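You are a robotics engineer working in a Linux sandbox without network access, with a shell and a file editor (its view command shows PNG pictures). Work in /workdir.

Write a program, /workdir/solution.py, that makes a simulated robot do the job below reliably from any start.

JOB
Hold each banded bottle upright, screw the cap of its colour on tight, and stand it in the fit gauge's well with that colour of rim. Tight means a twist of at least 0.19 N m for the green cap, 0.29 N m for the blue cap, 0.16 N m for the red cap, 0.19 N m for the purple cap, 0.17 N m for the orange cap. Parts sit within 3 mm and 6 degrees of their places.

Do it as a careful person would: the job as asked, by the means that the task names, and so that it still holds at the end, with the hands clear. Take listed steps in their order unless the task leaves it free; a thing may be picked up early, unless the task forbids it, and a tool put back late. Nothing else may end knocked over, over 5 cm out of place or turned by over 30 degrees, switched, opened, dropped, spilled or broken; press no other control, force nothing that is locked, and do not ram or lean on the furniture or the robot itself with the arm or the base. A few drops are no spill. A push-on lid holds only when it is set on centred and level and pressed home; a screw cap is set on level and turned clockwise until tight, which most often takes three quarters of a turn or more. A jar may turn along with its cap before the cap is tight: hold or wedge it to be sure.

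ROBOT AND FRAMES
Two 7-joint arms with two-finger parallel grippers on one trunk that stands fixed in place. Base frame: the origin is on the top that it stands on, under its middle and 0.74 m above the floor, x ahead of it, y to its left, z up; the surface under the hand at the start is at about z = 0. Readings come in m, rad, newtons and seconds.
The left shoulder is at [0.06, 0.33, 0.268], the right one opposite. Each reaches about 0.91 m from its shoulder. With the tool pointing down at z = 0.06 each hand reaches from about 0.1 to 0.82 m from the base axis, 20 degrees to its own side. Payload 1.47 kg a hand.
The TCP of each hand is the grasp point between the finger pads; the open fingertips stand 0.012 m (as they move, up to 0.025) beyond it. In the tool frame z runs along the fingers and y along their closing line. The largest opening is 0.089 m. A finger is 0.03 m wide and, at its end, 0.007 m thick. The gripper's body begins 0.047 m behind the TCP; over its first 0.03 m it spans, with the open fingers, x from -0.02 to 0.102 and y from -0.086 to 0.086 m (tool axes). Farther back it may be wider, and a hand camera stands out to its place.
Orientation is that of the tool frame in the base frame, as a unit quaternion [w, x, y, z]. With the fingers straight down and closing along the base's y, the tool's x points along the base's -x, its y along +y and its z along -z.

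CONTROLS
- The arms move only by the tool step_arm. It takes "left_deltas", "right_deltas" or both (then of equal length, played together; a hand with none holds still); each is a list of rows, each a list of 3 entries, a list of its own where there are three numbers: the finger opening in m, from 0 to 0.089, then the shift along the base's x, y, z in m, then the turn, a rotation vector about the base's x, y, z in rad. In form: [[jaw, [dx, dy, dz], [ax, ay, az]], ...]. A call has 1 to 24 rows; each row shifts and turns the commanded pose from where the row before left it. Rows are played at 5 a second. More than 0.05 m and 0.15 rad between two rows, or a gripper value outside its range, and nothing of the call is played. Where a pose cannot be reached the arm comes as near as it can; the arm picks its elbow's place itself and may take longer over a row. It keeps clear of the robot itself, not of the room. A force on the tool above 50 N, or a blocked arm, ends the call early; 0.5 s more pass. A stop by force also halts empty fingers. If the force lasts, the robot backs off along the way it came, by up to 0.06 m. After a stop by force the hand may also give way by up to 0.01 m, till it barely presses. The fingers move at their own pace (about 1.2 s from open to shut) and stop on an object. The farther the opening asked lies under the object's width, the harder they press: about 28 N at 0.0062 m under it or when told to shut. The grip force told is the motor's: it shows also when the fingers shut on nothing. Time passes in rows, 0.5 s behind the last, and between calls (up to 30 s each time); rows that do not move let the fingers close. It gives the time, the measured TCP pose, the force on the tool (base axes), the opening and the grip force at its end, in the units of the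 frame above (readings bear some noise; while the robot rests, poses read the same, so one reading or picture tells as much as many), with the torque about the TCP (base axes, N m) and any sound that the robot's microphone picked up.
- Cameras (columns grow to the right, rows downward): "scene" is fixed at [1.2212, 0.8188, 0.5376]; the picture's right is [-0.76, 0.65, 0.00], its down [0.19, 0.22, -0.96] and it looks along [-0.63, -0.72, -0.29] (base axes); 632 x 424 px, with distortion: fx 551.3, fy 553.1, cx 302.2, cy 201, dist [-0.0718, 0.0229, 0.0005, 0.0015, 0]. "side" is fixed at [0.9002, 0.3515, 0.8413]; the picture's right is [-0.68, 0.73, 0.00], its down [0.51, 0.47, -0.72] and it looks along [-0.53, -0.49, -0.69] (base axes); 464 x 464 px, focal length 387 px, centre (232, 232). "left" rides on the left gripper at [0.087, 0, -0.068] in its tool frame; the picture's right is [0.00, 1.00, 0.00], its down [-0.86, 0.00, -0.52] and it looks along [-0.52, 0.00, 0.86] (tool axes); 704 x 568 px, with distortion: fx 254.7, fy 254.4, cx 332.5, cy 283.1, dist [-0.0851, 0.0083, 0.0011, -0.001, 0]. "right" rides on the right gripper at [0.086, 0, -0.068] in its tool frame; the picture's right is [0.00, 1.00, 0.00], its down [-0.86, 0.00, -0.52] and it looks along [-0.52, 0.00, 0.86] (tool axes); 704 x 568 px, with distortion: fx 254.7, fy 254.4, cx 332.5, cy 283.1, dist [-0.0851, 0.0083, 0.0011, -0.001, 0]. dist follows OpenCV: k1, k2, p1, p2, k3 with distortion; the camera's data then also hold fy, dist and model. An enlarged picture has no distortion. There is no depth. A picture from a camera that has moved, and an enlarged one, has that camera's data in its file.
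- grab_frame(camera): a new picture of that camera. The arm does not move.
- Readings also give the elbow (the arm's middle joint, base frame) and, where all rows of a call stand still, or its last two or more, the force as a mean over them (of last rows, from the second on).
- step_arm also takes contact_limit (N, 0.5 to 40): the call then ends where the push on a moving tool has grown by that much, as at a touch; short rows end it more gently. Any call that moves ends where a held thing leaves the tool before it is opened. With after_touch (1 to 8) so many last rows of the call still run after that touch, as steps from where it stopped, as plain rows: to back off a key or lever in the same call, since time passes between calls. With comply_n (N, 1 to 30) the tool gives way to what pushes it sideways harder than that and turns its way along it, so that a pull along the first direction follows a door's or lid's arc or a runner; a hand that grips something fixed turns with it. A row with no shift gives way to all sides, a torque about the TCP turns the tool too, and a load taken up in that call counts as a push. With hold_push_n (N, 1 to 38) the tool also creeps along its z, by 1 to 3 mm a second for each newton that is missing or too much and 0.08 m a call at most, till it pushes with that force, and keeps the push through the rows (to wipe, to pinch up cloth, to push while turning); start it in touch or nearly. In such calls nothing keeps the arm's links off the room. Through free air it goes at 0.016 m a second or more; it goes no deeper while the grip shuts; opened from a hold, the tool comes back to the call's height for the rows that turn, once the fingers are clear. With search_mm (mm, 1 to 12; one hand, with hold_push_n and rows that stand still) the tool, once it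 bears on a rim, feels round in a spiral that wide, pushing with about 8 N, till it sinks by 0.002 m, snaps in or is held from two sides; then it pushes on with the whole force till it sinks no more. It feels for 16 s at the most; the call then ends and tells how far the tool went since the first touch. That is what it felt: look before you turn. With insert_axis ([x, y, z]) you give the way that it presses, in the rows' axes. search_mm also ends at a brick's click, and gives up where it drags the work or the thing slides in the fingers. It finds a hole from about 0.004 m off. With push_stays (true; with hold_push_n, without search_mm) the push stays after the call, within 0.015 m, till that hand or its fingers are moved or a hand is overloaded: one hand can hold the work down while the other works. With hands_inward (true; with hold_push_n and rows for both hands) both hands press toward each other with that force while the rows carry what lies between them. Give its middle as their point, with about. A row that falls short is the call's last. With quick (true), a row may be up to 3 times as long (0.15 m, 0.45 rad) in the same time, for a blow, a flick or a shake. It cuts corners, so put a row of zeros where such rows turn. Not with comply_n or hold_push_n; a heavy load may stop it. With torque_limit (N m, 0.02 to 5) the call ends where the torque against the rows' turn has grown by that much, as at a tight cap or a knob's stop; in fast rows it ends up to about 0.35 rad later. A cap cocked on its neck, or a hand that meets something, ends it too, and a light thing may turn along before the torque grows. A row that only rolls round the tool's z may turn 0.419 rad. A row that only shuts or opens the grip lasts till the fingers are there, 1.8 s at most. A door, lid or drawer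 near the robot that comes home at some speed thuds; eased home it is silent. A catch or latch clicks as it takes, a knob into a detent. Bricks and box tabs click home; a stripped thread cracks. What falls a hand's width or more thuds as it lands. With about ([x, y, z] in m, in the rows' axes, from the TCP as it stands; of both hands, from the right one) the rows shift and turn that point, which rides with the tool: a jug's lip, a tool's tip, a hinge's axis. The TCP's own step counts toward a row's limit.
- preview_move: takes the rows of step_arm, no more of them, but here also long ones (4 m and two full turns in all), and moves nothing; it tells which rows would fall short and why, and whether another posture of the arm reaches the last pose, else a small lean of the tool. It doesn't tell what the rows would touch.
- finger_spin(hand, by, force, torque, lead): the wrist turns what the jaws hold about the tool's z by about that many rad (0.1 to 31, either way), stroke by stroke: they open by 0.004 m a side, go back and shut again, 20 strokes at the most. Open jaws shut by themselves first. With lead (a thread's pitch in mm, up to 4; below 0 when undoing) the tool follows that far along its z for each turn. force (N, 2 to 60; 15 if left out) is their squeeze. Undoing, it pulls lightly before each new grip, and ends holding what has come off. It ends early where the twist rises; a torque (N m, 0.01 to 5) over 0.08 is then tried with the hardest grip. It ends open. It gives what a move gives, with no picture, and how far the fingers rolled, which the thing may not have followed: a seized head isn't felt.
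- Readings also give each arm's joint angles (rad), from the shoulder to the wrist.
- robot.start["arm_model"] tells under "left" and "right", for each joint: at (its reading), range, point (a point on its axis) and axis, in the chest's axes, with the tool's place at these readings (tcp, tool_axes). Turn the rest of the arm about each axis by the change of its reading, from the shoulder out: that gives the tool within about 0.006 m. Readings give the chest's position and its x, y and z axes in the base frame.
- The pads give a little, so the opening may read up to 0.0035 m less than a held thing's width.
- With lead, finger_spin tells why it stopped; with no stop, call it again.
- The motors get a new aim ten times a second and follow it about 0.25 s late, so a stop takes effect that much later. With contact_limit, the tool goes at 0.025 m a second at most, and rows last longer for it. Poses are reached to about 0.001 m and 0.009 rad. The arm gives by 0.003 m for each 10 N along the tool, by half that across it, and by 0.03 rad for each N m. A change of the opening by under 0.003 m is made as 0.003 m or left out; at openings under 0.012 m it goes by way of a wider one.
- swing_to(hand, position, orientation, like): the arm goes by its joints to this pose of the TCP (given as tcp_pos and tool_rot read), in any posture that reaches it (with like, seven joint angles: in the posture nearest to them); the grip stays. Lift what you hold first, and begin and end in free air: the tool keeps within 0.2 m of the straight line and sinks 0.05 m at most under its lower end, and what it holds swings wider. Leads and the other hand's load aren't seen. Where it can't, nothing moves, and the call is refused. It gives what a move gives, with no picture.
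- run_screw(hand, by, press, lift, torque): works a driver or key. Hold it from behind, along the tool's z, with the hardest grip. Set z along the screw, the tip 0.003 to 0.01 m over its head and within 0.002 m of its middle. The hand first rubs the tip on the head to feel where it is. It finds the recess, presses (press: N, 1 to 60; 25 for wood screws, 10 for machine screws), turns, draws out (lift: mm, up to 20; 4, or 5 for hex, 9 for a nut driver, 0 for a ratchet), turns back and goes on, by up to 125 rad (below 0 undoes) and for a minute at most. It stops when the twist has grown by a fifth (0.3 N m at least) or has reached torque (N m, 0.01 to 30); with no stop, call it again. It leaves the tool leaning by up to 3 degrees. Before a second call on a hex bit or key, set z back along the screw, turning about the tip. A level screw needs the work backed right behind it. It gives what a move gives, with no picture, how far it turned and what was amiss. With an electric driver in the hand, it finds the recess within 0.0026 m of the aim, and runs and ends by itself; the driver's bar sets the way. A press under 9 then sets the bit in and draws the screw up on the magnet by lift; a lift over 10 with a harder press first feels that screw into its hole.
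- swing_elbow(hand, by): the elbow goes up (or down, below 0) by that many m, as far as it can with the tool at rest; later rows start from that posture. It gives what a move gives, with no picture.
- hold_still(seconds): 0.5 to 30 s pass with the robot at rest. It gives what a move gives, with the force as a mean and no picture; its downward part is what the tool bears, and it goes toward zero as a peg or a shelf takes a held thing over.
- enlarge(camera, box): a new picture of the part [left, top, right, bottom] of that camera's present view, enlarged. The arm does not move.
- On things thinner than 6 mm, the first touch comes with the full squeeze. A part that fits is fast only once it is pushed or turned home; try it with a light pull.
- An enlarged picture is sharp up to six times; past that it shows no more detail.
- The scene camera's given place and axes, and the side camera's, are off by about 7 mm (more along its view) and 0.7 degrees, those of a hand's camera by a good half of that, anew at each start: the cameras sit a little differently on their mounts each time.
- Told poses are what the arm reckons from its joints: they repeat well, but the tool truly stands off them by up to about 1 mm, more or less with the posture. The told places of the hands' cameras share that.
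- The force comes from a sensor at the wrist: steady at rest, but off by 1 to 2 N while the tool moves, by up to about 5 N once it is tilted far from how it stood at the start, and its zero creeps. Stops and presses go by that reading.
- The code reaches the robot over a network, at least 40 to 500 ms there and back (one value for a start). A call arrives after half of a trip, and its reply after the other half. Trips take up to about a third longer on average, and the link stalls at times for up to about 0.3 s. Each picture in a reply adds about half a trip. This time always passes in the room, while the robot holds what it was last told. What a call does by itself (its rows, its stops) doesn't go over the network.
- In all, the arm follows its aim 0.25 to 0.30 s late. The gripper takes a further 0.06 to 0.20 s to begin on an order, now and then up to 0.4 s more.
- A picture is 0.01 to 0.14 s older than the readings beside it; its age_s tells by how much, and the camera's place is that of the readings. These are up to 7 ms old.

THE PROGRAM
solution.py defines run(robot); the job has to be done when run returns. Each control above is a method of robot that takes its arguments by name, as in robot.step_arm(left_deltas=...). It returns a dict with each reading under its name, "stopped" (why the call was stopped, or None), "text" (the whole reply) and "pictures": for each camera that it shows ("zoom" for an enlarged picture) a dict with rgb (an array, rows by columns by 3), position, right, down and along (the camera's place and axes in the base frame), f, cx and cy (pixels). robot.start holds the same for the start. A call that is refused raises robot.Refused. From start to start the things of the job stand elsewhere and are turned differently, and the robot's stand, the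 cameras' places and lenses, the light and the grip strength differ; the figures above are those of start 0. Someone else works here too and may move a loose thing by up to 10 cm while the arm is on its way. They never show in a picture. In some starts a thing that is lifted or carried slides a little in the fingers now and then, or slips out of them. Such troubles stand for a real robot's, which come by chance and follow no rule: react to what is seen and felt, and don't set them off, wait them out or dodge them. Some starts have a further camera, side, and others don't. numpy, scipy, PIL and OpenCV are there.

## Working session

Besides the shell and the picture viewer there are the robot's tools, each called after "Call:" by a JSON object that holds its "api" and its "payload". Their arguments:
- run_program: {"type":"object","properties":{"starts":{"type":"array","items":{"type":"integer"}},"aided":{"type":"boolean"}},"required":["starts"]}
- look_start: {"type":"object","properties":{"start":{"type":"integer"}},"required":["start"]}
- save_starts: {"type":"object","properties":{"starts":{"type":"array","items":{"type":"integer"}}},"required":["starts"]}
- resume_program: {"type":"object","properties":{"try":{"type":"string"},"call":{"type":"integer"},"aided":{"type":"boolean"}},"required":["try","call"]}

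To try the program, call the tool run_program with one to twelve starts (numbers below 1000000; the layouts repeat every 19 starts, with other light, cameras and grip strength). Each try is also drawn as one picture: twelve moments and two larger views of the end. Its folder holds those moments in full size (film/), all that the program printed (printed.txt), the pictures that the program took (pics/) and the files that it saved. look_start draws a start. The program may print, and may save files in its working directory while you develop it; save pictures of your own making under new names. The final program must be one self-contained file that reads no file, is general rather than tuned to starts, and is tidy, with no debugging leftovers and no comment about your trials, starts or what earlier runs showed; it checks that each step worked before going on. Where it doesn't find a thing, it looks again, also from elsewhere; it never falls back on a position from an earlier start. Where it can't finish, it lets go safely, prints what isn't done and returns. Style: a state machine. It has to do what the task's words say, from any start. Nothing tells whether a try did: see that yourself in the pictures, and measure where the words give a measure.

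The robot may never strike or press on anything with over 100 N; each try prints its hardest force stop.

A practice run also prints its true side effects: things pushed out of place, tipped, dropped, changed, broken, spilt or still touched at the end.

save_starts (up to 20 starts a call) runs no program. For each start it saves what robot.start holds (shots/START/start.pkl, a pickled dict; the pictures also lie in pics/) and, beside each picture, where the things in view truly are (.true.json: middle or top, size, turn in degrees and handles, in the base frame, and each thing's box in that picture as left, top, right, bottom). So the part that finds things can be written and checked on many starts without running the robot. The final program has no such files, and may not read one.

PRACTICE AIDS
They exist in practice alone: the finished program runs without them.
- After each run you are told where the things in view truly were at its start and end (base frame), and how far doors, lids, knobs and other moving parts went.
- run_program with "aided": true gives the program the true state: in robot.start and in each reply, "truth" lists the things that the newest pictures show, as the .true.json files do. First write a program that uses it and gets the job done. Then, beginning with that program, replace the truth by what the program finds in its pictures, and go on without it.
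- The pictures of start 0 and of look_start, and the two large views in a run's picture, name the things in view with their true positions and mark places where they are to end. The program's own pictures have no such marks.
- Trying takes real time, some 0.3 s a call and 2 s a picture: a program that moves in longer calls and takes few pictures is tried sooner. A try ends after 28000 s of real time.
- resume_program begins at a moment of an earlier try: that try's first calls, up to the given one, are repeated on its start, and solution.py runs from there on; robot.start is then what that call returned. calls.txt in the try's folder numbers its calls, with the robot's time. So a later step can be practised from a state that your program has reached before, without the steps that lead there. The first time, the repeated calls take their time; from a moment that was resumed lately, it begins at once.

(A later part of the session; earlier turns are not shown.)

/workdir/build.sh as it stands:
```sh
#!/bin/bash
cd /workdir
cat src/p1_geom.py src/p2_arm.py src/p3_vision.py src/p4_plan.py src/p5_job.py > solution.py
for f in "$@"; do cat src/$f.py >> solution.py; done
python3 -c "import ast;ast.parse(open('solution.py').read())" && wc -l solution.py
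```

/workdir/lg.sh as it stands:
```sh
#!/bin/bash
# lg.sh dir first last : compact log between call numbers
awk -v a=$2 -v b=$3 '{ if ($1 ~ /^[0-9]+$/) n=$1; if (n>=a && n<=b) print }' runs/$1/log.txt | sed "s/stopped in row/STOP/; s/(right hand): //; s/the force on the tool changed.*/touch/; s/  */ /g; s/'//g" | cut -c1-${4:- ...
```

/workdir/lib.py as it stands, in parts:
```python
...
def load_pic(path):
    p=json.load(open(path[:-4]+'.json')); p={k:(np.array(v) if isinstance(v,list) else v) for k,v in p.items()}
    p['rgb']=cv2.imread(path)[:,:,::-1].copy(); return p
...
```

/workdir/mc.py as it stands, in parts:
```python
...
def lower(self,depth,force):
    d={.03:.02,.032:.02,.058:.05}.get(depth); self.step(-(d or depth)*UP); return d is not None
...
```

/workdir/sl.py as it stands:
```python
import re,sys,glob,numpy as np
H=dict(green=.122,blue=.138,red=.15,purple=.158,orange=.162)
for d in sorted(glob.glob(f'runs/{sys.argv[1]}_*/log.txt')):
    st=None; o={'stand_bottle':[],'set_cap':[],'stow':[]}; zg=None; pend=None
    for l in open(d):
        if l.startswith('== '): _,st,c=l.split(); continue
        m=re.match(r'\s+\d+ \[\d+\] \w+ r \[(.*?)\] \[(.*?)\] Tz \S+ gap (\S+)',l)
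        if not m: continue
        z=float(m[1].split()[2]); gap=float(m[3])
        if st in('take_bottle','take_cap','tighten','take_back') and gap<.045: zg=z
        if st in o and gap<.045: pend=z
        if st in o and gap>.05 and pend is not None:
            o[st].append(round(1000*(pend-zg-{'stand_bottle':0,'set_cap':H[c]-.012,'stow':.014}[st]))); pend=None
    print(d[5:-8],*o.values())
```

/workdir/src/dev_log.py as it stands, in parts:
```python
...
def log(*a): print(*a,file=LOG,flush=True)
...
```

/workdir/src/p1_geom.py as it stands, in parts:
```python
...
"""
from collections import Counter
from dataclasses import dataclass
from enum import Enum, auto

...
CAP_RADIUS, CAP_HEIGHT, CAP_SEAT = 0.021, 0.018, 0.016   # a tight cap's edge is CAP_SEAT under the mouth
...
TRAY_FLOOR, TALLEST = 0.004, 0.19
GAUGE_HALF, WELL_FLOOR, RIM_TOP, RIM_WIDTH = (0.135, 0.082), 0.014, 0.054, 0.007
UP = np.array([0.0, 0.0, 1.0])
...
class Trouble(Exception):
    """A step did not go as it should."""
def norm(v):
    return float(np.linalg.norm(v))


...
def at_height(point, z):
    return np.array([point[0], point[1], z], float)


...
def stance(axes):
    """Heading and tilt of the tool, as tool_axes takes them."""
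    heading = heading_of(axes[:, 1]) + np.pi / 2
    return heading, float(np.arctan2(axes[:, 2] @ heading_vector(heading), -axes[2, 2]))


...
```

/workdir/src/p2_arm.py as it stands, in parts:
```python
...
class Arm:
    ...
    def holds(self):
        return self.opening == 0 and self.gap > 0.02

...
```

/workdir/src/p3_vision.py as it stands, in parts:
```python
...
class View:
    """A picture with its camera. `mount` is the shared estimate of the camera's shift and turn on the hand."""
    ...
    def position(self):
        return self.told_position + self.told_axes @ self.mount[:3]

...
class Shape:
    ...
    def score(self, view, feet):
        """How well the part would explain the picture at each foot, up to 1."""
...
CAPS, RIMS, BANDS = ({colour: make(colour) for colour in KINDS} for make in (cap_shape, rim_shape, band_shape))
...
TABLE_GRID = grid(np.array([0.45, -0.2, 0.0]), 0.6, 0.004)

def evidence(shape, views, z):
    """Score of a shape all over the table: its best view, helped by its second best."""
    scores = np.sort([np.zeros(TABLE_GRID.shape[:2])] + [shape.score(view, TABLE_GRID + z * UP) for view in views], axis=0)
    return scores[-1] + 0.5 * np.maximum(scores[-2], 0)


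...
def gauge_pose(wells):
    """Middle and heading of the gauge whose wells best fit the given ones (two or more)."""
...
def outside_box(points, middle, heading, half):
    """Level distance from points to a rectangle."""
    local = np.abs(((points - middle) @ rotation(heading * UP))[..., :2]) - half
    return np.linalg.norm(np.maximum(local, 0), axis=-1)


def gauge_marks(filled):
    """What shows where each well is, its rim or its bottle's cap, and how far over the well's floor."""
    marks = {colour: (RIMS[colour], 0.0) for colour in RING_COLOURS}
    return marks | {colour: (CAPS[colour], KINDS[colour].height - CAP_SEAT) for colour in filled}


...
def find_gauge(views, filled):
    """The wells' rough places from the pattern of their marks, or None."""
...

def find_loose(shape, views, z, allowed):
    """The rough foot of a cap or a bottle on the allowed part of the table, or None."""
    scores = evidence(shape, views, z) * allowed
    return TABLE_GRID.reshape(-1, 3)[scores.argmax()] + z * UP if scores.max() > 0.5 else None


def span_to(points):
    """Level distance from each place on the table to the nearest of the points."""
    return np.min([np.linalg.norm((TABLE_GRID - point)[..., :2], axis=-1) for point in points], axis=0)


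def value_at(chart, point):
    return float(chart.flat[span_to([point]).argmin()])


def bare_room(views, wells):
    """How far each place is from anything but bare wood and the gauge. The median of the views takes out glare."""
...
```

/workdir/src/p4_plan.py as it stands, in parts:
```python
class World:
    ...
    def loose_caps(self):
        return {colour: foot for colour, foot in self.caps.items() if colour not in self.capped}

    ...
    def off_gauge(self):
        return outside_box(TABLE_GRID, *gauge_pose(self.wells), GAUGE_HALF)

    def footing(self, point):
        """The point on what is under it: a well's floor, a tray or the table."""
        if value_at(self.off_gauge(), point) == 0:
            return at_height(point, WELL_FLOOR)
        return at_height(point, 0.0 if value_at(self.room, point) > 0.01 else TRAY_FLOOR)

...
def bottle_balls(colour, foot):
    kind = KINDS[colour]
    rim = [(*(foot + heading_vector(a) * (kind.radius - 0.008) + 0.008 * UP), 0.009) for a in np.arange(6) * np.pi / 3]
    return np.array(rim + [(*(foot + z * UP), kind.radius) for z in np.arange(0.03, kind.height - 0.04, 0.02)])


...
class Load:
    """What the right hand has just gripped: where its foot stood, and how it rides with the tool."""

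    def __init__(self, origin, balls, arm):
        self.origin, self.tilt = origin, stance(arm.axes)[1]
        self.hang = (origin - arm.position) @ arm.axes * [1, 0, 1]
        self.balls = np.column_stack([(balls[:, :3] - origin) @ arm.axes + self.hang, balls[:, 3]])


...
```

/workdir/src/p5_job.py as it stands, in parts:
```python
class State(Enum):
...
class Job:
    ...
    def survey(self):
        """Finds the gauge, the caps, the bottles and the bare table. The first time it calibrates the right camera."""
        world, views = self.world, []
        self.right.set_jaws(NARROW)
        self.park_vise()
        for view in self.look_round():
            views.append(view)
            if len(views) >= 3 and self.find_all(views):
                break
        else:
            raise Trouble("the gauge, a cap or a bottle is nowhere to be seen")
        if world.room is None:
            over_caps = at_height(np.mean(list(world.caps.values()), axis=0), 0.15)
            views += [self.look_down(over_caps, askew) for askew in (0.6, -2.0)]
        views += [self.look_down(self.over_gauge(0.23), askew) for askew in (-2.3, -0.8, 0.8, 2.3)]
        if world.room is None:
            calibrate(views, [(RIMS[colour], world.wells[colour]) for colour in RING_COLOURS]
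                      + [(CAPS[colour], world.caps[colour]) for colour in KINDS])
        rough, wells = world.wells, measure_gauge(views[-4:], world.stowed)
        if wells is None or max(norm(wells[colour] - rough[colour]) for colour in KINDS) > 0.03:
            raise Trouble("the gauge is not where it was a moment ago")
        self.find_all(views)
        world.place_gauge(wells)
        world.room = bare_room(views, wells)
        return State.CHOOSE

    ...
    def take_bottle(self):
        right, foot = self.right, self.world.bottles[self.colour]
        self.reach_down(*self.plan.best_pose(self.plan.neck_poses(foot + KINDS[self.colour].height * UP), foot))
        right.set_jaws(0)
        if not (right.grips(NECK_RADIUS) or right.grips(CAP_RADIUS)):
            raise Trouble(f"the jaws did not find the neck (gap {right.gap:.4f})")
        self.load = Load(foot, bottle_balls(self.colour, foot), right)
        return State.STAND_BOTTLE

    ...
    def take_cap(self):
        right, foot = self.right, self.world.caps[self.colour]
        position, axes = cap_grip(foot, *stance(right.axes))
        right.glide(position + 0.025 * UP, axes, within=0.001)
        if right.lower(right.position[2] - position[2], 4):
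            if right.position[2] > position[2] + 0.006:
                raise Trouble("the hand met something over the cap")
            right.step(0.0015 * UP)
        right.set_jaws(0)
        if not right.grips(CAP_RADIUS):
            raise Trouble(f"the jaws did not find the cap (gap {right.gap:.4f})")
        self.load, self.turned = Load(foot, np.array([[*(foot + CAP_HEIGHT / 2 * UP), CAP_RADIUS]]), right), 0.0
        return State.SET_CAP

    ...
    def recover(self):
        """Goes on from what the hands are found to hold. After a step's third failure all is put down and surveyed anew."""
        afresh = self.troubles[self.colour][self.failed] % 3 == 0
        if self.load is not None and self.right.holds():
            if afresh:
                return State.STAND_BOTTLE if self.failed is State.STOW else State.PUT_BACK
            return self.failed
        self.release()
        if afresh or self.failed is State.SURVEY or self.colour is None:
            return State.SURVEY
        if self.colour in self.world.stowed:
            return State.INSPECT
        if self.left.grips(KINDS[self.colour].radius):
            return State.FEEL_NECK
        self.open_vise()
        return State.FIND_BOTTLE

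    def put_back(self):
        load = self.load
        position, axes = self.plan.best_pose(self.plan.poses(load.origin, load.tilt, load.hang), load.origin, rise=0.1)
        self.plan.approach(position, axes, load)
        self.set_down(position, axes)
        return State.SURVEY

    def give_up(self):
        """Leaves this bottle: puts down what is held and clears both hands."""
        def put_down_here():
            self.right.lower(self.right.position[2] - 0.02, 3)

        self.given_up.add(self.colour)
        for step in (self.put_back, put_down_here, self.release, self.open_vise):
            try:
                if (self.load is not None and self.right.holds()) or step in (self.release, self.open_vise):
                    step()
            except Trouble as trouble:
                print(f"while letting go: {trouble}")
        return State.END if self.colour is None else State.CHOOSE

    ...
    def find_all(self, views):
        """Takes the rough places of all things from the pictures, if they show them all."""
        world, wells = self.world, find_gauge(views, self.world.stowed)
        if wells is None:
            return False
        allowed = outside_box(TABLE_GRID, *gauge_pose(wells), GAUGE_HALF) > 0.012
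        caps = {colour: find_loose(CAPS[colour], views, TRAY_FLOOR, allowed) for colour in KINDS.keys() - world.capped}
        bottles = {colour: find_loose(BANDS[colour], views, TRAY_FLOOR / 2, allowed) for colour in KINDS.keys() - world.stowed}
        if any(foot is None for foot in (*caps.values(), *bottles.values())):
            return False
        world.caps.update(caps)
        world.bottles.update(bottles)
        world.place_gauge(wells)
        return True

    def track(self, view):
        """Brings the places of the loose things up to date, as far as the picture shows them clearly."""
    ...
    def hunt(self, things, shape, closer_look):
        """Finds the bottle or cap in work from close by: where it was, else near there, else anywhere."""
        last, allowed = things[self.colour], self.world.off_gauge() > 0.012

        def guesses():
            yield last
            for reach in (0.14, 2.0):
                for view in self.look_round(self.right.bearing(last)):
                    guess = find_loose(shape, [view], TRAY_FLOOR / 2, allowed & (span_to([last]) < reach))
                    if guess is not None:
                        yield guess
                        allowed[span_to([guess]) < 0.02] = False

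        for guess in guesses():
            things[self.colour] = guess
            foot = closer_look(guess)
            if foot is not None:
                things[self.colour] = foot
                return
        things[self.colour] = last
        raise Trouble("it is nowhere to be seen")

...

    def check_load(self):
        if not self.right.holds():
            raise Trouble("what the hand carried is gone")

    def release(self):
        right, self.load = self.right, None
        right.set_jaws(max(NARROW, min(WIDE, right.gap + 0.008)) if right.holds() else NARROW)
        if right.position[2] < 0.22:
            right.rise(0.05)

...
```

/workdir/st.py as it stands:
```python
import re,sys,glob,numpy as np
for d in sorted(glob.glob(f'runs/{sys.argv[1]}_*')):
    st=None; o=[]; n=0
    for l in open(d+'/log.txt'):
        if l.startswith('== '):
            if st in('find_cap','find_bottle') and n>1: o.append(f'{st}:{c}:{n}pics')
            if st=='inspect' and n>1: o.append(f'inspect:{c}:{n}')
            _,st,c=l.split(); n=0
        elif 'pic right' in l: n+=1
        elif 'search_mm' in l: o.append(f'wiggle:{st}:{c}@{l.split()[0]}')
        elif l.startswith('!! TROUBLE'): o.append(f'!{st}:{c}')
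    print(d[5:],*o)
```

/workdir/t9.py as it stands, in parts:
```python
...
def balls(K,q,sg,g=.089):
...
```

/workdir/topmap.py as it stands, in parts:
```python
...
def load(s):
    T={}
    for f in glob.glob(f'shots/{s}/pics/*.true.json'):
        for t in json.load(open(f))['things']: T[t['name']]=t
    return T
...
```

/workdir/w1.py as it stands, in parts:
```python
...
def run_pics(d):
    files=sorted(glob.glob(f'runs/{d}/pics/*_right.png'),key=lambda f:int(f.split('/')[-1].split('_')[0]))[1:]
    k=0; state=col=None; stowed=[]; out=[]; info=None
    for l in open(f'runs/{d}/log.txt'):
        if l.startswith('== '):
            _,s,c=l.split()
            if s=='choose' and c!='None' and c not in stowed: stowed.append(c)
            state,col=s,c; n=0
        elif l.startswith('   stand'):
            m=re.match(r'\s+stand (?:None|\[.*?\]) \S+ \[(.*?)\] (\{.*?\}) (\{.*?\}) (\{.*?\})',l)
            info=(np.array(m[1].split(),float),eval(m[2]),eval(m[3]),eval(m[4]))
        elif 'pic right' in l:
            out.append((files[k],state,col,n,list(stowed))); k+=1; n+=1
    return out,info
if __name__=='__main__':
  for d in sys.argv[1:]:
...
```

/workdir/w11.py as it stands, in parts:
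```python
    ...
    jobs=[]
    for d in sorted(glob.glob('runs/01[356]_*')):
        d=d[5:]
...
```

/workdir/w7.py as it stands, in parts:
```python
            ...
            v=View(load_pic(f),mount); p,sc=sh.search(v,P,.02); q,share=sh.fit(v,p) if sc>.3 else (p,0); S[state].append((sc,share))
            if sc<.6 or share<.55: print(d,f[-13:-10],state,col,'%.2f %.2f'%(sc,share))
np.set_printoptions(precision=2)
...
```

```bash
cd /workdir && cp -r src old/src_016 && python3 - <<'EOF'
import re
def sub(path,a,b,n=1):
    s=open(path).read(); assert s.count(a)>=1,(path,a); assert n!=1 or s.count(a)==1,(path,a,s.count(a)); open(path,'w').write(s.replace(a,b))
P3,P4,P5,P1='src/p3_vision.py','src/p4_plan.py','src/p5_job.py','src/p1_geom.py'
sub(P3,'''def evidence(shape, views, z):
    """Score of a shape all over the table: its best view, helped by its second best."""
    scores = np.sort([np.zeros(TABLE_GRID.shape[:2])] + [shape.score(view, TABLE_GRID + z * UP) for view in views], axis=0)
    return scores[-1] + 0.5 * np.maximum(scores[-2], 0)
''','''def evidence(shape, views, z, decoys=()):
    """Score of a shape all over the table: its best view, helped by its second best.

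    A view does not count for places far from it, nor for those behind a decoy, another thing of that colour.
    """
    feet, scores = TABLE_GRID + z * UP, [np.zeros(TABLE_GRID.shape[:2])]
    for view in views:
        rays = feet + shape.height * UP - view.position
        spans = np.linalg.norm(rays, axis=-1)
        clear = [np.linalg.norm(np.cross(rays, decoy - view.position), axis=-1) > 0.035 * spans for decoy in decoys]
        scores.append(shape.score(view, feet) * np.all([spans < 0.7, *clear], axis=0))
    second, best = np.sort(scores, axis=0)[-2:]
    return best + 0.5 * np.maximum(second, 0)
''')
sub(P3,'''def find_loose(shape, views, z, allowed):''','''def find_loose(shape, views, z, allowed, decoys=()):''')
sub(P3,'''scores = evidence(shape, views, z) * allowed''','''scores = evidence(shape, views, z, decoys) * allowed''')
sub(P4,'''    """What the right hand has just gripped: where its foot stood, and how it rides with the tool."""

    def __init__(self, origin, balls, arm):
        self.origin, self.tilt = origin, stance(arm.axes)[1]
        self.hang = (origin - arm.position) @ arm.axes * [1, 0, 1]
        self.balls = np.column_stack([(balls[:, :3] - origin) @ arm.axes + self.hang, balls[:, 3]])
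''','''    """What the right hand has just gripped, one of `things`: where its foot stood, and how it rides with the tool."""

    def __init__(self, things, colour, balls, arm):
        self.things, self.origin, self.tilt = things, things[colour], stance(arm.axes)[1]
        self.hang = (self.origin - arm.position) @ arm.axes * [1, 0, 1]
        self.balls = np.column_stack([(balls[:, :3] - self.origin) @ arm.axes + self.hang, balls[:, 3]])
''')
sub(P5,'''        if world.room is None:
            over_caps = at_height(np.mean(list(world.caps.values()), axis=0), 0.15)
''','''        if world.loose_caps():
            over_caps = at_height(np.median(list(world.loose_caps().values()), axis=0), 0.15)
''')
sub(P5,'''        world.room = bare_room(views, wells)
        return State.CHOOSE''','''        world.room = bare_room(views, wells)
        return State.INSPECT if world.stowed else State.CHOOSE''')
sub(P5,'''        self.load = Load(foot, bottle_balls(self.colour, foot), right)
        return State.STAND_BOTTLE''','''        self.load = Load(self.world.bottles, self.colour, bottle_balls(self.colour, foot), right)
        return State.STAND_BOTTLE''')
sub(P5,'''        self.load = Load(foot, bottle_balls(self.colour, foot), right)
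        return State.STOW''','''        self.load = Load(self.world.bottles, self.colour, bottle_balls(self.colour, foot), right)
        return State.STOW''')
sub(P5,'''        self.load, self.turned = Load(foot, np.array([[*(foot + CAP_HEIGHT / 2 * UP), CAP_RADIUS]]), right), 0.0
''','''        self.load = Load(self.world.caps, self.colour, np.array([[*(foot + CAP_HEIGHT / 2 * UP), CAP_RADIUS]]), right)
        self.turned = 0.0
''')
sub(P5,'''        if self.load is not None and self.right.holds():
            if afresh:
                return State.STAND_BOTTLE if self.failed is State.STOW else State.PUT_BACK
            return self.failed
        self.release()
''','''        if self.carries():
            if afresh:
                return State.STAND_BOTTLE if self.failed is State.STOW else State.PUT_BACK
            return self.failed
        if self.load is not None:
            self.note_fall()
        self.release()
''')
sub(P5,'''        """Leaves this bottle: puts down what is held and clears both hands."""
        def put_down_here():
            self.right.lower(self.right.position[2] - 0.02, 3)

        self.given_up.add(self.colour)
        for step in (self.put_back, put_down_here, self.release, self.open_vise):
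            try:
                if (self.load is not None and self.right.holds()) or step in (self.release, self.open_vise):
                    step()
            except Trouble as trouble:
                print(f"while letting go: {trouble}")
''','''        """Leaves this bottle. What is carried goes back, or else down where the hand is; then both hands let go."""
        self.given_up.add(self.colour)
        with suppress(Trouble):
            if self.carries():
                self.put_back()
        with suppress(Trouble):
            if self.carries():
                self.right.lower(self.right.position[2] - 0.02, 3)
        for let_go in (self.release, self.open_vise):
            with suppress(Trouble):
                let_go()
''')
sub(P5,'''        caps = {colour: find_loose(CAPS[colour], views, TRAY_FLOOR, allowed) for colour in KINDS.keys() - world.capped}
        bottles = {colour: find_loose(BANDS[colour], views, TRAY_FLOOR / 2, allowed) for colour in KINDS.keys() - world.stowed}
        if any(foot is None for foot in (*caps.values(), *bottles.values())):
            return False
''','''        bottles = {colour: find_loose(BANDS[colour], views, TRAY_FLOOR / 2, allowed)
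                   for colour in KINDS if colour not in world.stowed}
        if any(foot is None for foot in bottles.values()):
            return False
        caps = {colour: find_loose(CAPS[colour], views, TRAY_FLOOR, allowed, [foot + KINDS[colour].band * UP])
                for colour, foot in bottles.items() if colour not in world.capped}
        if any(foot is None for foot in caps.values()):
            return False
''')
sub(P5,'''    def check_load(self):
        if not self.right.holds():
            raise Trouble("what the hand carried is gone")
''','''    def carries(self):
        return self.load is not None and self.right.holds()

    def check_load(self):
        if not self.carries():
            raise Trouble("what the hand carried is gone")

    def note_fall(self):
        """What has slipped out is first looked for under the hand; a bottle over its well, in there."""
        world, well = self.world, self.world.wells[self.colour]
        place = world.footing(self.right.position + self.right.axes @ self.load.hang)
        if self.failed is State.STOW and norm(place - well) < 0.02:
            place = well
            world.stowed.add(self.colour)
        self.load.things[self.colour] = place
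''')
sub(P5,'''        last, allowed = things[self.colour], self.world.off_gauge() > 0.012

        def guesses():
            yield last
''','''        last = things[self.colour]
        allowed = span_to([foot for foot in self.world.bottles.values() if foot is not last]) > 0.03
        if things is self.world.caps:
            allowed &= self.world.off_gauge() > 0.012

        def guesses():
            if value_at(allowed, last):
                yield last
''')
sub(P1,'''from collections import Counter
''','''from collections import Counter
from contextlib import suppress
''')
EOF
cat > w12.py <<'EOF'
import pickle,re,sys,glob
from numpy import array
from multiprocessing import Pool
exec(open('w1.py').read().split("if __name__")[0].replace("def gauge_marks","def _gm"))
np.set_printoptions(precision=2,suppress=True,linewidth=220)
def one(a):
    d,files,mount,b,c,wells=a
    views=[View(load_pic(f),mount) for f in files]
    allowed=outside_box(TABLE_GRID,*gauge_pose(wells),GAUGE_HALF)>.012; res=[]
    g=find_gauge(views,set()); res.append((d,'gauge','',1,0 if g and norm(g['red']-wells['red'])<.03 else 2,0,np.zeros(3)))
    for k,p in c.items():
        x=evidence(CAPS[k],views,TRAY_FLOOR,[b[k]+KINDS[k].band*UP]); near=span_to([p])<.03
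        res.append((d,'cap',k,float((x*near).max()),float((x*allowed*~near).max()),TABLE_GRID.reshape(-1,3)[(x*allowed*~near).argmax()][:2],p))
    return res
if __name__=='__main__':
    jobs=[]
    for d in sorted(glob.glob('runs/01[356]_*')):
        d=d[5:]; pics,info=run_pics(d)
        if info is None: continue
        L=[l for l in open(f'runs/{d}/log.txt') if l.startswith('   stand')]
        m=re.match(r'\s+stand (?:None|\[.*?\]) \S+ \[(.*?)\] (\{.*?\}) (\{.*?\}) (\{.*?\})',L[0])
        jobs.append((d,[p[0] for p in pics[:3]],np.zeros(6),eval(m[2]),eval(m[3]),eval(m[4])))
    R=[r for rs in Pool(2).map(one,jobs) for r in rs]
    for r in sorted(R,key=lambda r:r[3]-r[4])[:10]: print(*r[:3],'%.2f %.2f'%r[3:5],r[5],r[6][:2])
EOF
python3 w12.py; ./build.sh dev_log
```

```text
016_start2 cap orange 0.57 0.31 [ 0.29 -0.22] [0.11 0.08]
016_start13 cap orange 1.00 0.56 [-0.09  0.32] [ 0.24 -0.04]
016_start12 cap orange 1.00 0.54 [-0.09  0.32] [ 0.24 -0.02]
013_start51 cap orange 1.00 0.53 [-0.09  0.32] [ 0.24 -0.04]
013_start42 cap orange 1.00 0.51 [ 0.47 -0.12] [0.17 0.05]
013_start50 cap orange 1.00 0.51 [-0.09  0.32] [ 0.24 -0.01]
015_start55 cap orange 0.99 0.49 [ 0.71 -0.34] [0.09 0.09]
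013_start39 cap red 1.00 0.49 [ 0.73 -0.22] [0.26 0.08]
016_start0 cap orange 1.00 0.49 [ 0.49 -0.05] [0.13 0.12]
016_start4 cap orange 1.00 0.48 [ 0.46 -0.12] [0.17 0.05]
1452 solution.py
```

Call:
{"api": "run_program", "payload": {"starts": [57,58,59,60,61,62,63,64,65,66], "aided": false}}

```text
start 57: the program ran to its end; ended at 968 s after 523 calls; force stops 0; side effects: none; picture: runs/017_start57/film.png
truly, at the start (base frame, m): fit gauge middle [0.416, -0.116, 0.027], turned -41.0 degrees; green banded bottle middle [0.585, -0.278, 0.065], turned 135.0 degrees; blue banded bottle middle [0.654, -0.235, 0.069], turned -125.0 degrees; red banded bottle middle [0.559, -0.357, 0.079], turned -41.0 degrees; purple banded bottle middle [0.517, -0.477, 0.079], turned 174.0 degrees; orange banded bottle middle [0.698, -0.432, 0.085], turned -32.0 degrees; green cap middle [0.174, 0.062, 0.013], turned 35.0 degrees; blue cap middle [0.193, 0.161, 0.013], turned 35.0 degrees; red cap middle [0.273, 0.046, 0.013], turned 35.0 degrees; purple cap middle [0.233, 0.103, 0.013], turned 35.0 degrees; orange cap middle [0.134, 0.119, 0.013], turned 35.0 degrees; cap tray middle [0.204, 0.083, 0.006], turned 125.0 degrees; bottle tray middle [0.612, -0.371, 0.006], turned 135.0 degrees
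truly, at the end (base frame, m): fit gauge middle [0.416, -0.116, 0.027], turned -41.0 degrees; green banded bottle middle [0.326, -0.086, 0.075], turned 100.0 degrees; blue banded bottle middle [0.393, -0.145, 0.083], turned -56.0 degrees; red banded bottle middle [0.455, -0.203, 0.089], turned 62.0 degrees; purple banded bottle middle [0.408, -0.06, 0.093], turned 100.0 degrees; orange banded bottle middle [0.475, -0.116, 0.095], turned 144.0 degrees; green cap middle [0.326, -0.086, 0.13], turned -27.0 degrees; blue cap middle [0.393, -0.145, 0.146], turned 125.0 degrees; red cap middle [0.455, -0.203, 0.158], turned 128.0 degrees; purple cap middle [0.408, -0.06, 0.166], turned -70.0 degrees; orange cap middle [0.475, -0.116, 0.17], turned -170.0 degrees; cap tray middle [0.204, 0.083, 0.006], turned 125.0 degrees
green: tightened to 0.29 N m and standing in its well
blue: tightened to 0.42 N m and standing in its well
red: tightened to 0.25 N m and standing in its well
purple: tightened to 0.29 N m and standing in its well
orange: tightened to 0.26 N m and standing in its well

start 58: the program ran to its end; ended at 1229 s after 541 calls; force stops 0; side effects: none; picture: runs/017_start58/film.png
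truly, at the start (base frame, m): fit gauge middle [0.349, -0.199, 0.027], turned 120.0 degrees; green banded bottle middle [0.585, -0.278, 0.065], turned 135.0 degrees; blue banded bottle middle [0.706, -0.381, 0.073], turned -64.0 degrees; red banded bottle middle [0.664, -0.245, 0.075], turned 49.0 degrees; purple banded bottle middle [0.538, -0.384, 0.083], turned -75.0 degrees; orange banded bottle middle [0.642, -0.474, 0.085], turned 146.0 degrees; green cap middle [0.156, 0.064, 0.013], turned 55.0 degrees; blue cap middle [0.14, 0.163, 0.013], turned 55.0 degrees; red cap middle [0.255, 0.082, 0.013], turned 55.0 degrees; purple cap middle [0.197, 0.122, 0.013], turned 55.0 degrees; orange cap middle [0.099, 0.104, 0.013], turned 55.0 degrees; bottle tray middle [0.612, -0.371, 0.006], turned 135.0 degrees
truly, at the end (base frame, m): fit gauge middle [0.349, -0.199, 0.027], turned 120.0 degrees; green banded bottle middle [0.426, -0.257, 0.075], turned -90.0 degrees; blue banded bottle middle [0.381, -0.18, 0.083], turned 164.0 degrees; red banded bottle middle [0.338, -0.104, 0.089], turned -50.0 degrees; purple banded bottle middle [0.337, -0.256, 0.093], turned -3.0 degrees; orange banded bottle middle [0.294, -0.18, 0.095], turned 138.0 degrees; green cap middle [0.426, -0.257, 0.13], turned 136.0 degrees; blue cap middle [0.381, -0.18, 0.146], turned -91.0 degrees; red cap middle [0.338, -0.104, 0.158], turned -21.0 degrees; purple cap middle [0.337, -0.256, 0.166], turned 86.0 degrees; orange cap middle [0.294, -0.18, 0.17], turned 16.0 degrees; cap tray middle [0.177, 0.093, 0.006], turned 145.0 degrees; bottle tray middle [0.612, -0.371, 0.006], turned 135.0 degrees
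green: tightened to 0.30 N m and standing in its well
blue: tightened to 0.41 N m and standing in its well
red: tightened to 0.28 N m and standing in its well
purple: tightened to 0.29 N m and standing in its well
orange: tightened to 0.27 N m and standing in its well

start 59: the program ran to its end; ended at 1162 s after 602 calls; force stops 0; side effects: none; picture: runs/017_start59/film.png
truly, at the start (base frame, m): fit gauge middle [0.38, -0.167, 0.027], turned 147.0 degrees; green banded bottle middle [0.585, -0.278, 0.065], turned 135.0 degrees; blue banded bottle middle [0.552, -0.393, 0.073], turned -59.0 degrees; red banded bottle middle [0.705, -0.409, 0.079], turned 1.0 degrees; purple banded bottle middle [0.451, -0.417, 0.079], turned -89.0 degrees; orange banded bottle middle [0.634, -0.472, 0.085], turned -3.0 degrees; green cap middle [0.171, 0.05, 0.013], turned 57.0 degrees; blue cap middle [0.151, 0.148, 0.013], turned 57.0 degrees; red cap middle [0.269, 0.072, 0.013], turned 57.0 degrees; purple cap middle [0.21, 0.11, 0.013], turned 57.0 degrees; orange cap middle [0.112, 0.087, 0.013], turned 57.0 degrees; bottle tray middle [0.612, -0.371, 0.006], turned 135.0 degrees
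truly, at the end (base frame, m): fit gauge middle [0.38, -0.167, 0.027], turned 147.0 degrees; green banded bottle middle [0.475, -0.182, 0.075], turned -67.0 degrees; blue banded bottle middle [0.402, -0.135, 0.083], turned 178.0 degrees; red banded bottle middle [0.329, -0.085, 0.089], turned -60.0 degrees; purple banded bottle middle [0.397, -0.221, 0.093], turned 22.0 degrees; orange banded bottle middle [0.325, -0.174, 0.095], turned 2.0 degrees; green cap middle [0.475, -0.182, 0.13], turned 170.0 degrees; blue cap middle [0.402, -0.135, 0.146], turned -82.0 degrees; red cap middle [0.329, -0.085, 0.158], turned -17.0 degrees; purple cap middle [0.397, -0.221, 0.166], turned -146.0 degrees; orange cap middle [0.325, -0.174, 0.17], turned 34.0 degrees; cap tray middle [0.191, 0.08, 0.006], turned 147.0 degrees; bottle tray middle [0.612, -0.371, 0.006], turned 135.0 degrees
   at call 504
TAKE_CAP (red): the jaws did not find the cap (gap 0.0000)
green: tightened to 0.31 N m and standing in its well
blue: tightened to 0.41 N m and standing in its well
red: tightened to 0.25 N m and standing in its well
purple: tightened to 0.32 N m and standing in its well
orange: tightened to 0.26 N m and standing in its well

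start 60: the program ran to its end; ended at 1021 s after 545 calls; force stops 0; side effects: none; picture: runs/017_start60/film.png
truly, at the start (base frame, m): fit gauge middle [0.363, -0.114, 0.027], turned 87.0 degrees; green banded bottle middle [0.545, -0.245, 0.065], turned 136.0 degrees; blue banded bottle middle [0.465, -0.433, 0.069], turned 131.0 degrees; red banded bottle middle [0.573, -0.387, 0.079], turned 167.0 degrees; purple banded bottle middle [0.494, -0.311, 0.083], turned 126.0 degrees; orange banded bottle middle [0.536, -0.479, 0.081], turned -165.0 degrees; green cap middle [0.128, 0.07, 0.013], turned 38.0 degrees; blue cap middle [0.141, 0.169, 0.013], turned 38.0 degrees; red cap middle [0.227, 0.059, 0.013], turned 38.0 degrees; purple cap middle [0.184, 0.114, 0.013], turned 38.0 degrees; orange cap middle [0.085, 0.125, 0.013], turned 38.0 degrees; bottle tray middle [0.574, -0.338, 0.006], turned 136.0 degrees
truly, at the end (base frame, m): fit gauge middle [0.363, -0.114, 0.027], turned 87.0 degrees; green banded bottle middle [0.395, -0.203, 0.075], turned -131.0 degrees; blue banded bottle middle [0.401, -0.116, 0.083], turned -30.0 degrees; red banded bottle middle [0.406, -0.028, 0.089], turned 57.0 degrees; purple banded bottle middle [0.321, -0.155, 0.093], turned 165.0 degrees; orange banded bottle middle [0.326, -0.068, 0.095], turned 160.0 degrees; green cap middle [0.395, -0.203, 0.13], turned 122.0 degrees; blue cap middle [0.401, -0.116, 0.146], turned -149.0 degrees; red cap middle [0.406, -0.028, 0.158], turned -76.0 degrees; purple cap middle [0.321, -0.155, 0.166], turned 58.0 degrees; orange cap middle [0.326, -0.068, 0.17], turned -35.0 degrees; cap tray middle [0.156, 0.092, 0.006], turned 128.0 degrees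; bottle tray middle [0.574, -0.338, 0.006], turned 136.0 degrees
green: tightened to 0.30 N m and standing in its well
blue: tightened to 0.41 N m and standing in its well
red: tightened to 0.28 N m and standing in its well
purple: tightened to 0.32 N m and standing in its well
orange: tightened to 0.26 N m and standing in its well

start 61: the program ran to its end; ended at 1036 s after 540 calls; force stops 0; side effects: none; picture: runs/017_start61/film.png
truly, at the start (base frame, m): fit gauge middle [0.425, -0.237, 0.027], turned 15.0 degrees; green banded bottle middle [0.652, -0.334, 0.065], turned 137.0 degrees; blue banded bottle middle [0.776, -0.45, 0.073], turned 137.0 degrees; red banded bottle middle [0.72, -0.376, 0.079], turned -95.0 degrees; purple banded bottle middle [0.539, -0.507, 0.079], turned 22.0 degrees; orange banded bottle middle [0.713, -0.537, 0.085], turned -116.0 degrees; green cap middle [0.209, -0.005, 0.013], turned 38.0 degrees; blue cap middle [0.223, 0.094, 0.013], turned 38.0 degrees; red cap middle [0.309, -0.016, 0.013], turned 38.0 degrees; purple cap middle [0.266, 0.039, 0.013], turned 38.0 degrees; orange cap middle [0.166, 0.05, 0.013], turned 38.0 degrees; cap tray middle [0.238, 0.017, 0.006], turned 128.0 degrees; bottle tray middle [0.682, -0.426, 0.006], turned 137.0 degrees
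truly, at the end (base frame, m): fit gauge middle [0.425, -0.237, 0.027], turned 15.0 degrees; green banded bottle middle [0.352, -0.298, 0.075], turned 166.0 degrees; blue banded bottle middle [0.437, -0.274, 0.083], turned -99.0 degrees; red banded bottle middle [0.522, -0.25, 0.089], turned 59.0 degrees; purple banded bottle middle [0.375, -0.213, 0.093], turned 11.0 degrees; orange banded bottle middle [0.459, -0.19, 0.095], turned 124.0 degrees; green cap middle [0.352, -0.298, 0.13], turned 26.0 degrees; blue cap middle [0.437, -0.274, 0.146], turned 158.0 degrees; red cap middle [0.522, -0.25, 0.158], turned -153.0 degrees; purple cap middle [0.375, -0.213, 0.166], turned -15.0 degrees; orange cap middle [0.459, -0.19, 0.17], turned -91.0 degrees; cap tray middle [0.238, 0.017, 0.006], turned 128.0 degrees
green: tightened to 0.28 N m and standing in its well
blue: tightened to 0.43 N m and standing in its well
red: tightened to 0.26 N m and standing in its well
purple: tightened to 0.29 N m and standing in its well
orange: tightened to 0.27 N m and standing in its well

start 62: the program ran to its end; ended at 1087 s after 581 calls; force stops 0; side effects: none; picture: runs/017_start62/film.png
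truly, at the start (base frame, m): fit gauge middle [0.444, -0.235, 0.027], turned -120.0 degrees; green banded bottle middle [0.673, -0.325, 0.065], turned 128.0 degrees; blue banded bottle middle [0.791, -0.458, 0.073], turned 1.0 degrees; red banded bottle middle [0.725, -0.393, 0.079], turned 128.0 degrees; purple banded bottle middle [0.528, -0.486, 0.079], turned -89.0 degrees; orange banded bottle middle [0.661, -0.434, 0.085], turned -59.0 degrees; green cap middle [0.246, -0.022, 0.013], turned 53.0 degrees; blue cap middle [0.232, 0.078, 0.013], turned 53.0 degrees; red cap middle [0.345, -0.006, 0.013], turned 53.0 degrees; purple cap middle [0.289, 0.036, 0.013], turned 53.0 degrees; orange cap middle [0.19, 0.02, 0.013], turned 53.0 degrees; cap tray middle [0.267, 0.007, 0.006], turned 143.0 degrees; bottle tray middle [0.688, -0.421, 0.006], turned 128.0 degrees
truly, at the end (base frame, m): fit gauge middle [0.444, -0.235, 0.027], turned -120.0 degrees; green banded bottle middle [0.454, -0.14, 0.075], turned 63.0 degrees; blue banded bottle middle [0.411, -0.216, 0.083], turned -56.0 degrees; red banded bottle middle [0.369, -0.291, 0.089], turned 166.0 degrees; purple banded bottle middle [0.501, -0.216, 0.093], turned 148.0 degrees; orange banded bottle middle [0.453, -0.291, 0.095], turned -4.0 degrees; green cap middle [0.454, -0.14, 0.13], turned -36.0 degrees; blue cap middle [0.411, -0.216, 0.146], turned -1.0 degrees; red cap middle [0.369, -0.291, 0.158], turned -1.0 degrees; purple cap middle [0.501, -0.216, 0.166], turned -122.0 degrees; orange cap middle [0.453, -0.291, 0.17], turned 110.0 degrees; cap tray middle [0.267, 0.007, 0.006], turned 143.0 degrees; bottle tray middle [0.688, -0.421, 0.006], turned 128.0 degrees
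   at call 492
TAKE_CAP (blue): the jaws did not find the cap (gap 0.0000)
green: tightened to 0.29 N m and standing in its well
blue: tightened to 0.44 N m and standing in its well
red: tightened to 0.27 N m and standing in its well
purple: tightened to 0.30 N m and standing in its well
orange: tightened to 0.28 N m and standing in its well

start 63: the program ran to its end; ended at 997 s after 545 calls; force stops 0; side effects: none; picture: runs/017_start63/film.png
truly, at the start (base frame, m): fit gauge middle [0.369, -0.105, 0.027], turned 39.0 degrees; green banded bottle middle [0.585, -0.278, 0.065], turned 135.0 degrees; blue banded bottle middle [0.687, -0.402, 0.073], turned 36.0 degrees; red banded bottle middle [0.726, -0.313, 0.075], turned 45.0 degrees; purple banded bottle middle [0.575, -0.404, 0.083], turned -149.0 degrees; orange banded bottle middle [0.478, -0.437, 0.081], turned 26.0 degrees; green cap middle [0.167, 0.064, 0.013], turned 38.0 degrees; blue cap middle [0.182, 0.163, 0.013], turned 38.0 degrees; red cap middle [0.267, 0.052, 0.013], turned 38.0 degrees; purple cap middle [0.224, 0.108, 0.013], turned 38.0 degrees; orange cap middle [0.125, 0.119, 0.013], turned 38.0 degrees; cap tray middle [0.196, 0.086, 0.006], turned 128.0 degrees; bottle tray middle [0.612, -0.371, 0.006], turned 135.0 degrees
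truly, at the end (base frame, m): fit gauge middle [0.369, -0.105, 0.027], turned 39.0 degrees; green banded bottle middle [0.323, -0.19, 0.075], turned 179.0 degrees; blue banded bottle middle [0.392, -0.133, 0.083], turned 119.0 degrees; red banded bottle middle [0.46, -0.079, 0.089], turned -146.0 degrees; purple banded bottle middle [0.31, -0.101, 0.093], turned -152.0 degrees; orange banded bottle middle [0.379, -0.047, 0.095], turned -64.0 degrees; green cap middle [0.323, -0.19, 0.13], turned 81.0 degrees; blue cap middle [0.392, -0.133, 0.146], turned 156.0 degrees; red cap middle [0.46, -0.079, 0.158], turned -143.0 degrees; purple cap middle [0.31, -0.101, 0.166], turned 11.0 degrees; orange cap middle [0.379, -0.047, 0.17], turned -81.0 degrees; cap tray middle [0.196, 0.086, 0.006], turned 128.0 degrees
green: tightened to 0.30 N m and standing in its well
blue: tightened to 0.41 N m and standing in its well
red: tightened to 0.24 N m and standing in its well
purple: tightened to 0.32 N m and standing in its well
orange: tightened to 0.29 N m and standing in its well

start 64: the program ran to its end; ended at 997 s after 520 calls; force stops 0; side effects: none; picture: runs/017_start64/film.png
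truly, at the start (base frame, m): fit gauge middle [0.301, -0.109, 0.027], turned 11.0 degrees; green banded bottle middle [0.521, -0.192, 0.065], turned 134.0 degrees; blue banded bottle middle [0.516, -0.466, 0.069], turned 43.0 degrees; red banded bottle middle [0.491, -0.279, 0.079], turned 129.0 degrees; purple banded bottle middle [0.39, -0.342, 0.079], turned -18.0 degrees; orange banded bottle middle [0.594, -0.379, 0.085], turned 139.0 degrees; green cap middle [0.105, 0.097, 0.013], turned 57.0 degrees; blue cap middle [0.084, 0.195, 0.013], turned 57.0 degrees; red cap middle [0.202, 0.12, 0.013], turned 57.0 degrees; purple cap middle [0.143, 0.157, 0.013], turned 57.0 degrees; orange cap middle [0.046, 0.134, 0.013], turned 57.0 degrees; bottle tray middle [0.546, -0.286, 0.006], turned 134.0 degrees
truly, at the end (base frame, m): fit gauge middle [0.301, -0.109, 0.027], turned 11.0 degrees; green banded bottle middle [0.222, -0.162, 0.075], turned 139.0 degrees; blue banded bottle middle [0.31, -0.145, 0.083], turned -166.0 degrees; red banded bottle middle [0.396, -0.13, 0.089], turned -84.0 degrees; purple banded bottle middle [0.252, -0.08, 0.093], turned -62.0 degrees; orange banded bottle middle [0.339, -0.062, 0.095], turned 30.0 degrees; green cap middle [0.222, -0.162, 0.13], turned 154.0 degrees; blue cap middle [0.31, -0.145, 0.146], turned 23.0 degrees; red cap middle [0.396, -0.13, 0.158], turned -123.0 degrees; purple cap middle [0.252, -0.08, 0.166], turned -30.0 degrees; orange cap middle [0.339, -0.062, 0.17], turned -97.0 degrees; cap tray middle [0.124, 0.127, 0.006], turned 147.0 degrees; bottle tray middle [0.546, -0.286, 0.006], turned 134.0 degrees
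green: tightened to 0.29 N m and standing in its well
blue: tightened to 0.43 N m and standing in its well
red: tightened to 0.26 N m and standing in its well
purple: tightened to 0.31 N m and standing in its well
orange: tightened to 0.28 N m and standing in its well

start 65: the program ran to its end; ended at 972 s after 513 calls; force stops 0; side effects: none; picture: runs/017_start65/film.png
truly, at the start (base frame, m): fit gauge middle [0.391, -0.178, 0.027], turned 73.0 degrees; green banded bottle middle [0.585, -0.278, 0.065], turned 135.0 degrees; blue banded bottle middle [0.65, -0.315, 0.073], turned -132.0 degrees; red banded bottle middle [0.494, -0.449, 0.075], turned 35.0 degrees; purple banded bottle middle [0.568, -0.533, 0.079], turned 95.0 degrees; orange banded bottle middle [0.566, -0.364, 0.085], turned 118.0 degrees; green cap middle [0.201, 0.044, 0.013], turned 35.0 degrees; blue cap middle [0.22, 0.142, 0.013], turned 35.0 degrees; red cap middle [0.3, 0.027, 0.013], turned 35.0 degrees; purple cap middle [0.26, 0.085, 0.013], turned 35.0 degrees; orange cap middle [0.161, 0.101, 0.013], turned 35.0 degrees; cap tray middle [0.23, 0.064, 0.006], turned 125.0 degrees; bottle tray middle [0.612, -0.371, 0.006], turned 135.0 degrees
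truly, at the end (base frame, m): fit gauge middle [0.391, -0.178, 0.027], turned 73.0 degrees; green banded bottle middle [0.403, -0.273, 0.075], turned -92.0 degrees; blue banded bottle middle [0.427, -0.188, 0.083], turned -2.0 degrees; red banded bottle middle [0.452, -0.106, 0.089], turned -79.0 degrees; purple banded bottle middle [0.343, -0.209, 0.093], turned 143.0 degrees; orange banded bottle middle [0.369, -0.125, 0.095], turned 42.0 degrees; green cap middle [0.403, -0.273, 0.13], turned 141.0 degrees; blue cap middle [0.427, -0.188, 0.146], turned 167.0 degrees; red cap middle [0.452, -0.106, 0.158], turned -172.0 degrees; purple cap middle [0.343, -0.209, 0.166], turned 23.0 degrees; orange cap middle [0.369, -0.125, 0.17], turned -53.0 degrees; cap tray middle [0.23, 0.064, 0.006], turned 125.0 degrees; bottle tray middle [0.612, -0.371, 0.006], turned 135.0 degrees
green: tightened to 0.29 N m and standing in its well
blue: tightened to 0.43 N m and standing in its well
red: tightened to 0.26 N m and standing in its well
purple: tightened to 0.29 N m and standing in its well
orange: tightened to 0.26 N m and standing in its well

start 66: the program ran to its end; ended at 1040 s after 560 calls; force stops 0; side effects: none; picture: runs/017_start66/film.png
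truly, at the start (base frame, m): fit gauge middle [0.272, -0.12, 0.027], turned 57.0 degrees; green banded bottle middle [0.479, -0.172, 0.065], turned 135.0 degrees; blue banded bottle middle [0.379, -0.347, 0.069], turned 100.0 degrees; red banded bottle middle [0.612, -0.196, 0.075], turned -54.0 degrees; purple banded bottle middle [0.43, -0.239, 0.083], turned 65.0 degrees; orange banded bottle middle [0.575, -0.326, 0.085], turned 99.0 degrees; green cap middle [0.113, 0.106, 0.013], turned 50.0 degrees; blue cap middle [0.106, 0.206, 0.013], turned 50.0 degrees; red cap middle [0.213, 0.115, 0.013], turned 50.0 degrees; purple cap middle [0.16, 0.161, 0.013], turned 50.0 degrees; orange cap middle [0.06, 0.151, 0.013], turned 50.0 degrees; bottle tray middle [0.506, -0.265, 0.006], turned 135.0 degrees; cap tray middle [0.136, 0.133, 0.006], turned 140.0 degrees
truly, at the end (base frame, m): fit gauge middle [0.272, -0.12, 0.027], turned 57.0 degrees; green banded bottle middle [0.256, -0.215, 0.075], turned 25.0 degrees; blue banded bottle middle [0.304, -0.139, 0.083], turned -125.0 degrees; red banded bottle middle [0.353, -0.069, 0.089], turned 112.0 degrees; purple banded bottle middle [0.217, -0.136, 0.093], turned 64.0 degrees; orange banded bottle middle [0.263, -0.062, 0.095], turned 6.0 degrees; green cap middle [0.256, -0.215, 0.13], turned -79.0 degrees; blue cap middle [0.304, -0.139, 0.146], turned 92.0 degrees; red cap middle [0.353, -0.069, 0.158], turned -117.0 degrees; purple cap middle [0.217, -0.136, 0.166], turned 35.0 degrees; orange cap middle [0.263, -0.062, 0.17], turned -34.0 degrees; cap tray middle [0.136, 0.133, 0.006], turned 140.0 degrees; bottle tray middle [0.506, -0.265, 0.006], turned 135.0 degrees
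green: tightened to 0.29 N m and standing in its well
blue: tightened to 0.44 N m and standing in its well
red: tightened to 0.24 N m and standing in its well
purple: tightened to 0.29 N m and standing in its well
orange: tightened to 0.27 N m and standing in its well
```

```bash
cd /workdir && for r in 017_start59:504 017_start62:492; do d=${r%:*}; n=${r#*:}; ./lg.sh $d $((n-6)) $((n+32)) 110 | grep -E "==|belief|TROUBLE|pic" | tr '\n' ';'; echo; done; python3 st.py 017; python3 sl.py '017'
```

```text
 501 pic right; belief [0.2693 0.0728 0.004 ] truth None;== take_cap red;!! TROUBLE the jaws did not find the cap (gap 0.0000); 505 pic scene; 506 pic right; 507 pic left;== recover red;== feel_neck red; belief [0.3801 0.0337 0.15 ] truth None;== find_cap red; 536 pic right;
 489 pic right; belief [0.2317 0.0769 0.004 ] truth None;== take_cap blue;!! TROUBLE the jaws did not find the cap (gap 0.0000); 493 pic scene; 494 pic right; 495 pic left;== recover blue;== feel_neck blue; belief [ 0.4521 -0.022 0.138 ] truth None;== find_cap blue; 520 pic right; 524 pic right;
017_start57
017_start58 wiggle:set_cap:orange@298 inspect:blue:2
017_start59 inspect:blue:3 inspect:green:3 inspect:orange:3 !take_cap:red find_cap:red:3pics wiggle:set_cap:red@552 inspect:red:3
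017_start60 find_cap:green:3pics inspect:green:2 inspect:red:2
017_start61
017_start62 wiggle:set_cap:red@397 !take_cap:blue find_cap:blue:3pics
017_start63 wiggle:set_cap:blue@387
017_start64
017_start65
017_start66 wiggle:set_cap:blue@96 inspect:blue:2 inspect:purple:2 wiggle:set_cap:orange@421
017_start57 [0, -4, -4, 0, -4] [-2, -3, -2, -2, -2] [0, 0, 0, 0, 0]
017_start58 [-4, -4, -4, 0, -4] [-5, -6, -2, -2, -8] [0, 0, 0, 0, 0]
017_start59 [0, -4, -4, -4, -4] [-3, -3, -2, -2, -2] [0, 0, 0, 0, 0]
017_start60 [0, -4, -4, 0, -4] [-2, -3, -2, -2, -3] [0, 0, 0, 0, 0]
017_start61 [1, -4, -4, -4, -4] [-6, -3, -2, -3, -2] [0, 0, 1, 0, 0]
017_start62 [0, -4, -4, -2, -5] [-2, -2, -4, -2, -2] [0, 0, -1, 0, 0]
017_start63 [0, -4, -4, -4, 0] [-2, -2, -3, -2, -3] [0, 0, 0, 0, 0]
017_start64 [0, -4, 0, -4, -4] [-3, -2, -2, -2, -3] [0, 0, 0, 0, 0]
017_start65 [0, -4, -4, 0, -4] [-2, -2, -2, -3, -2] [0, 0, 0, 0, 0]
017_start66 [0, -4, -4, -4, 0] [-2, -3, -6, -2, -3] [0, 0, 0, 3, 0]
```

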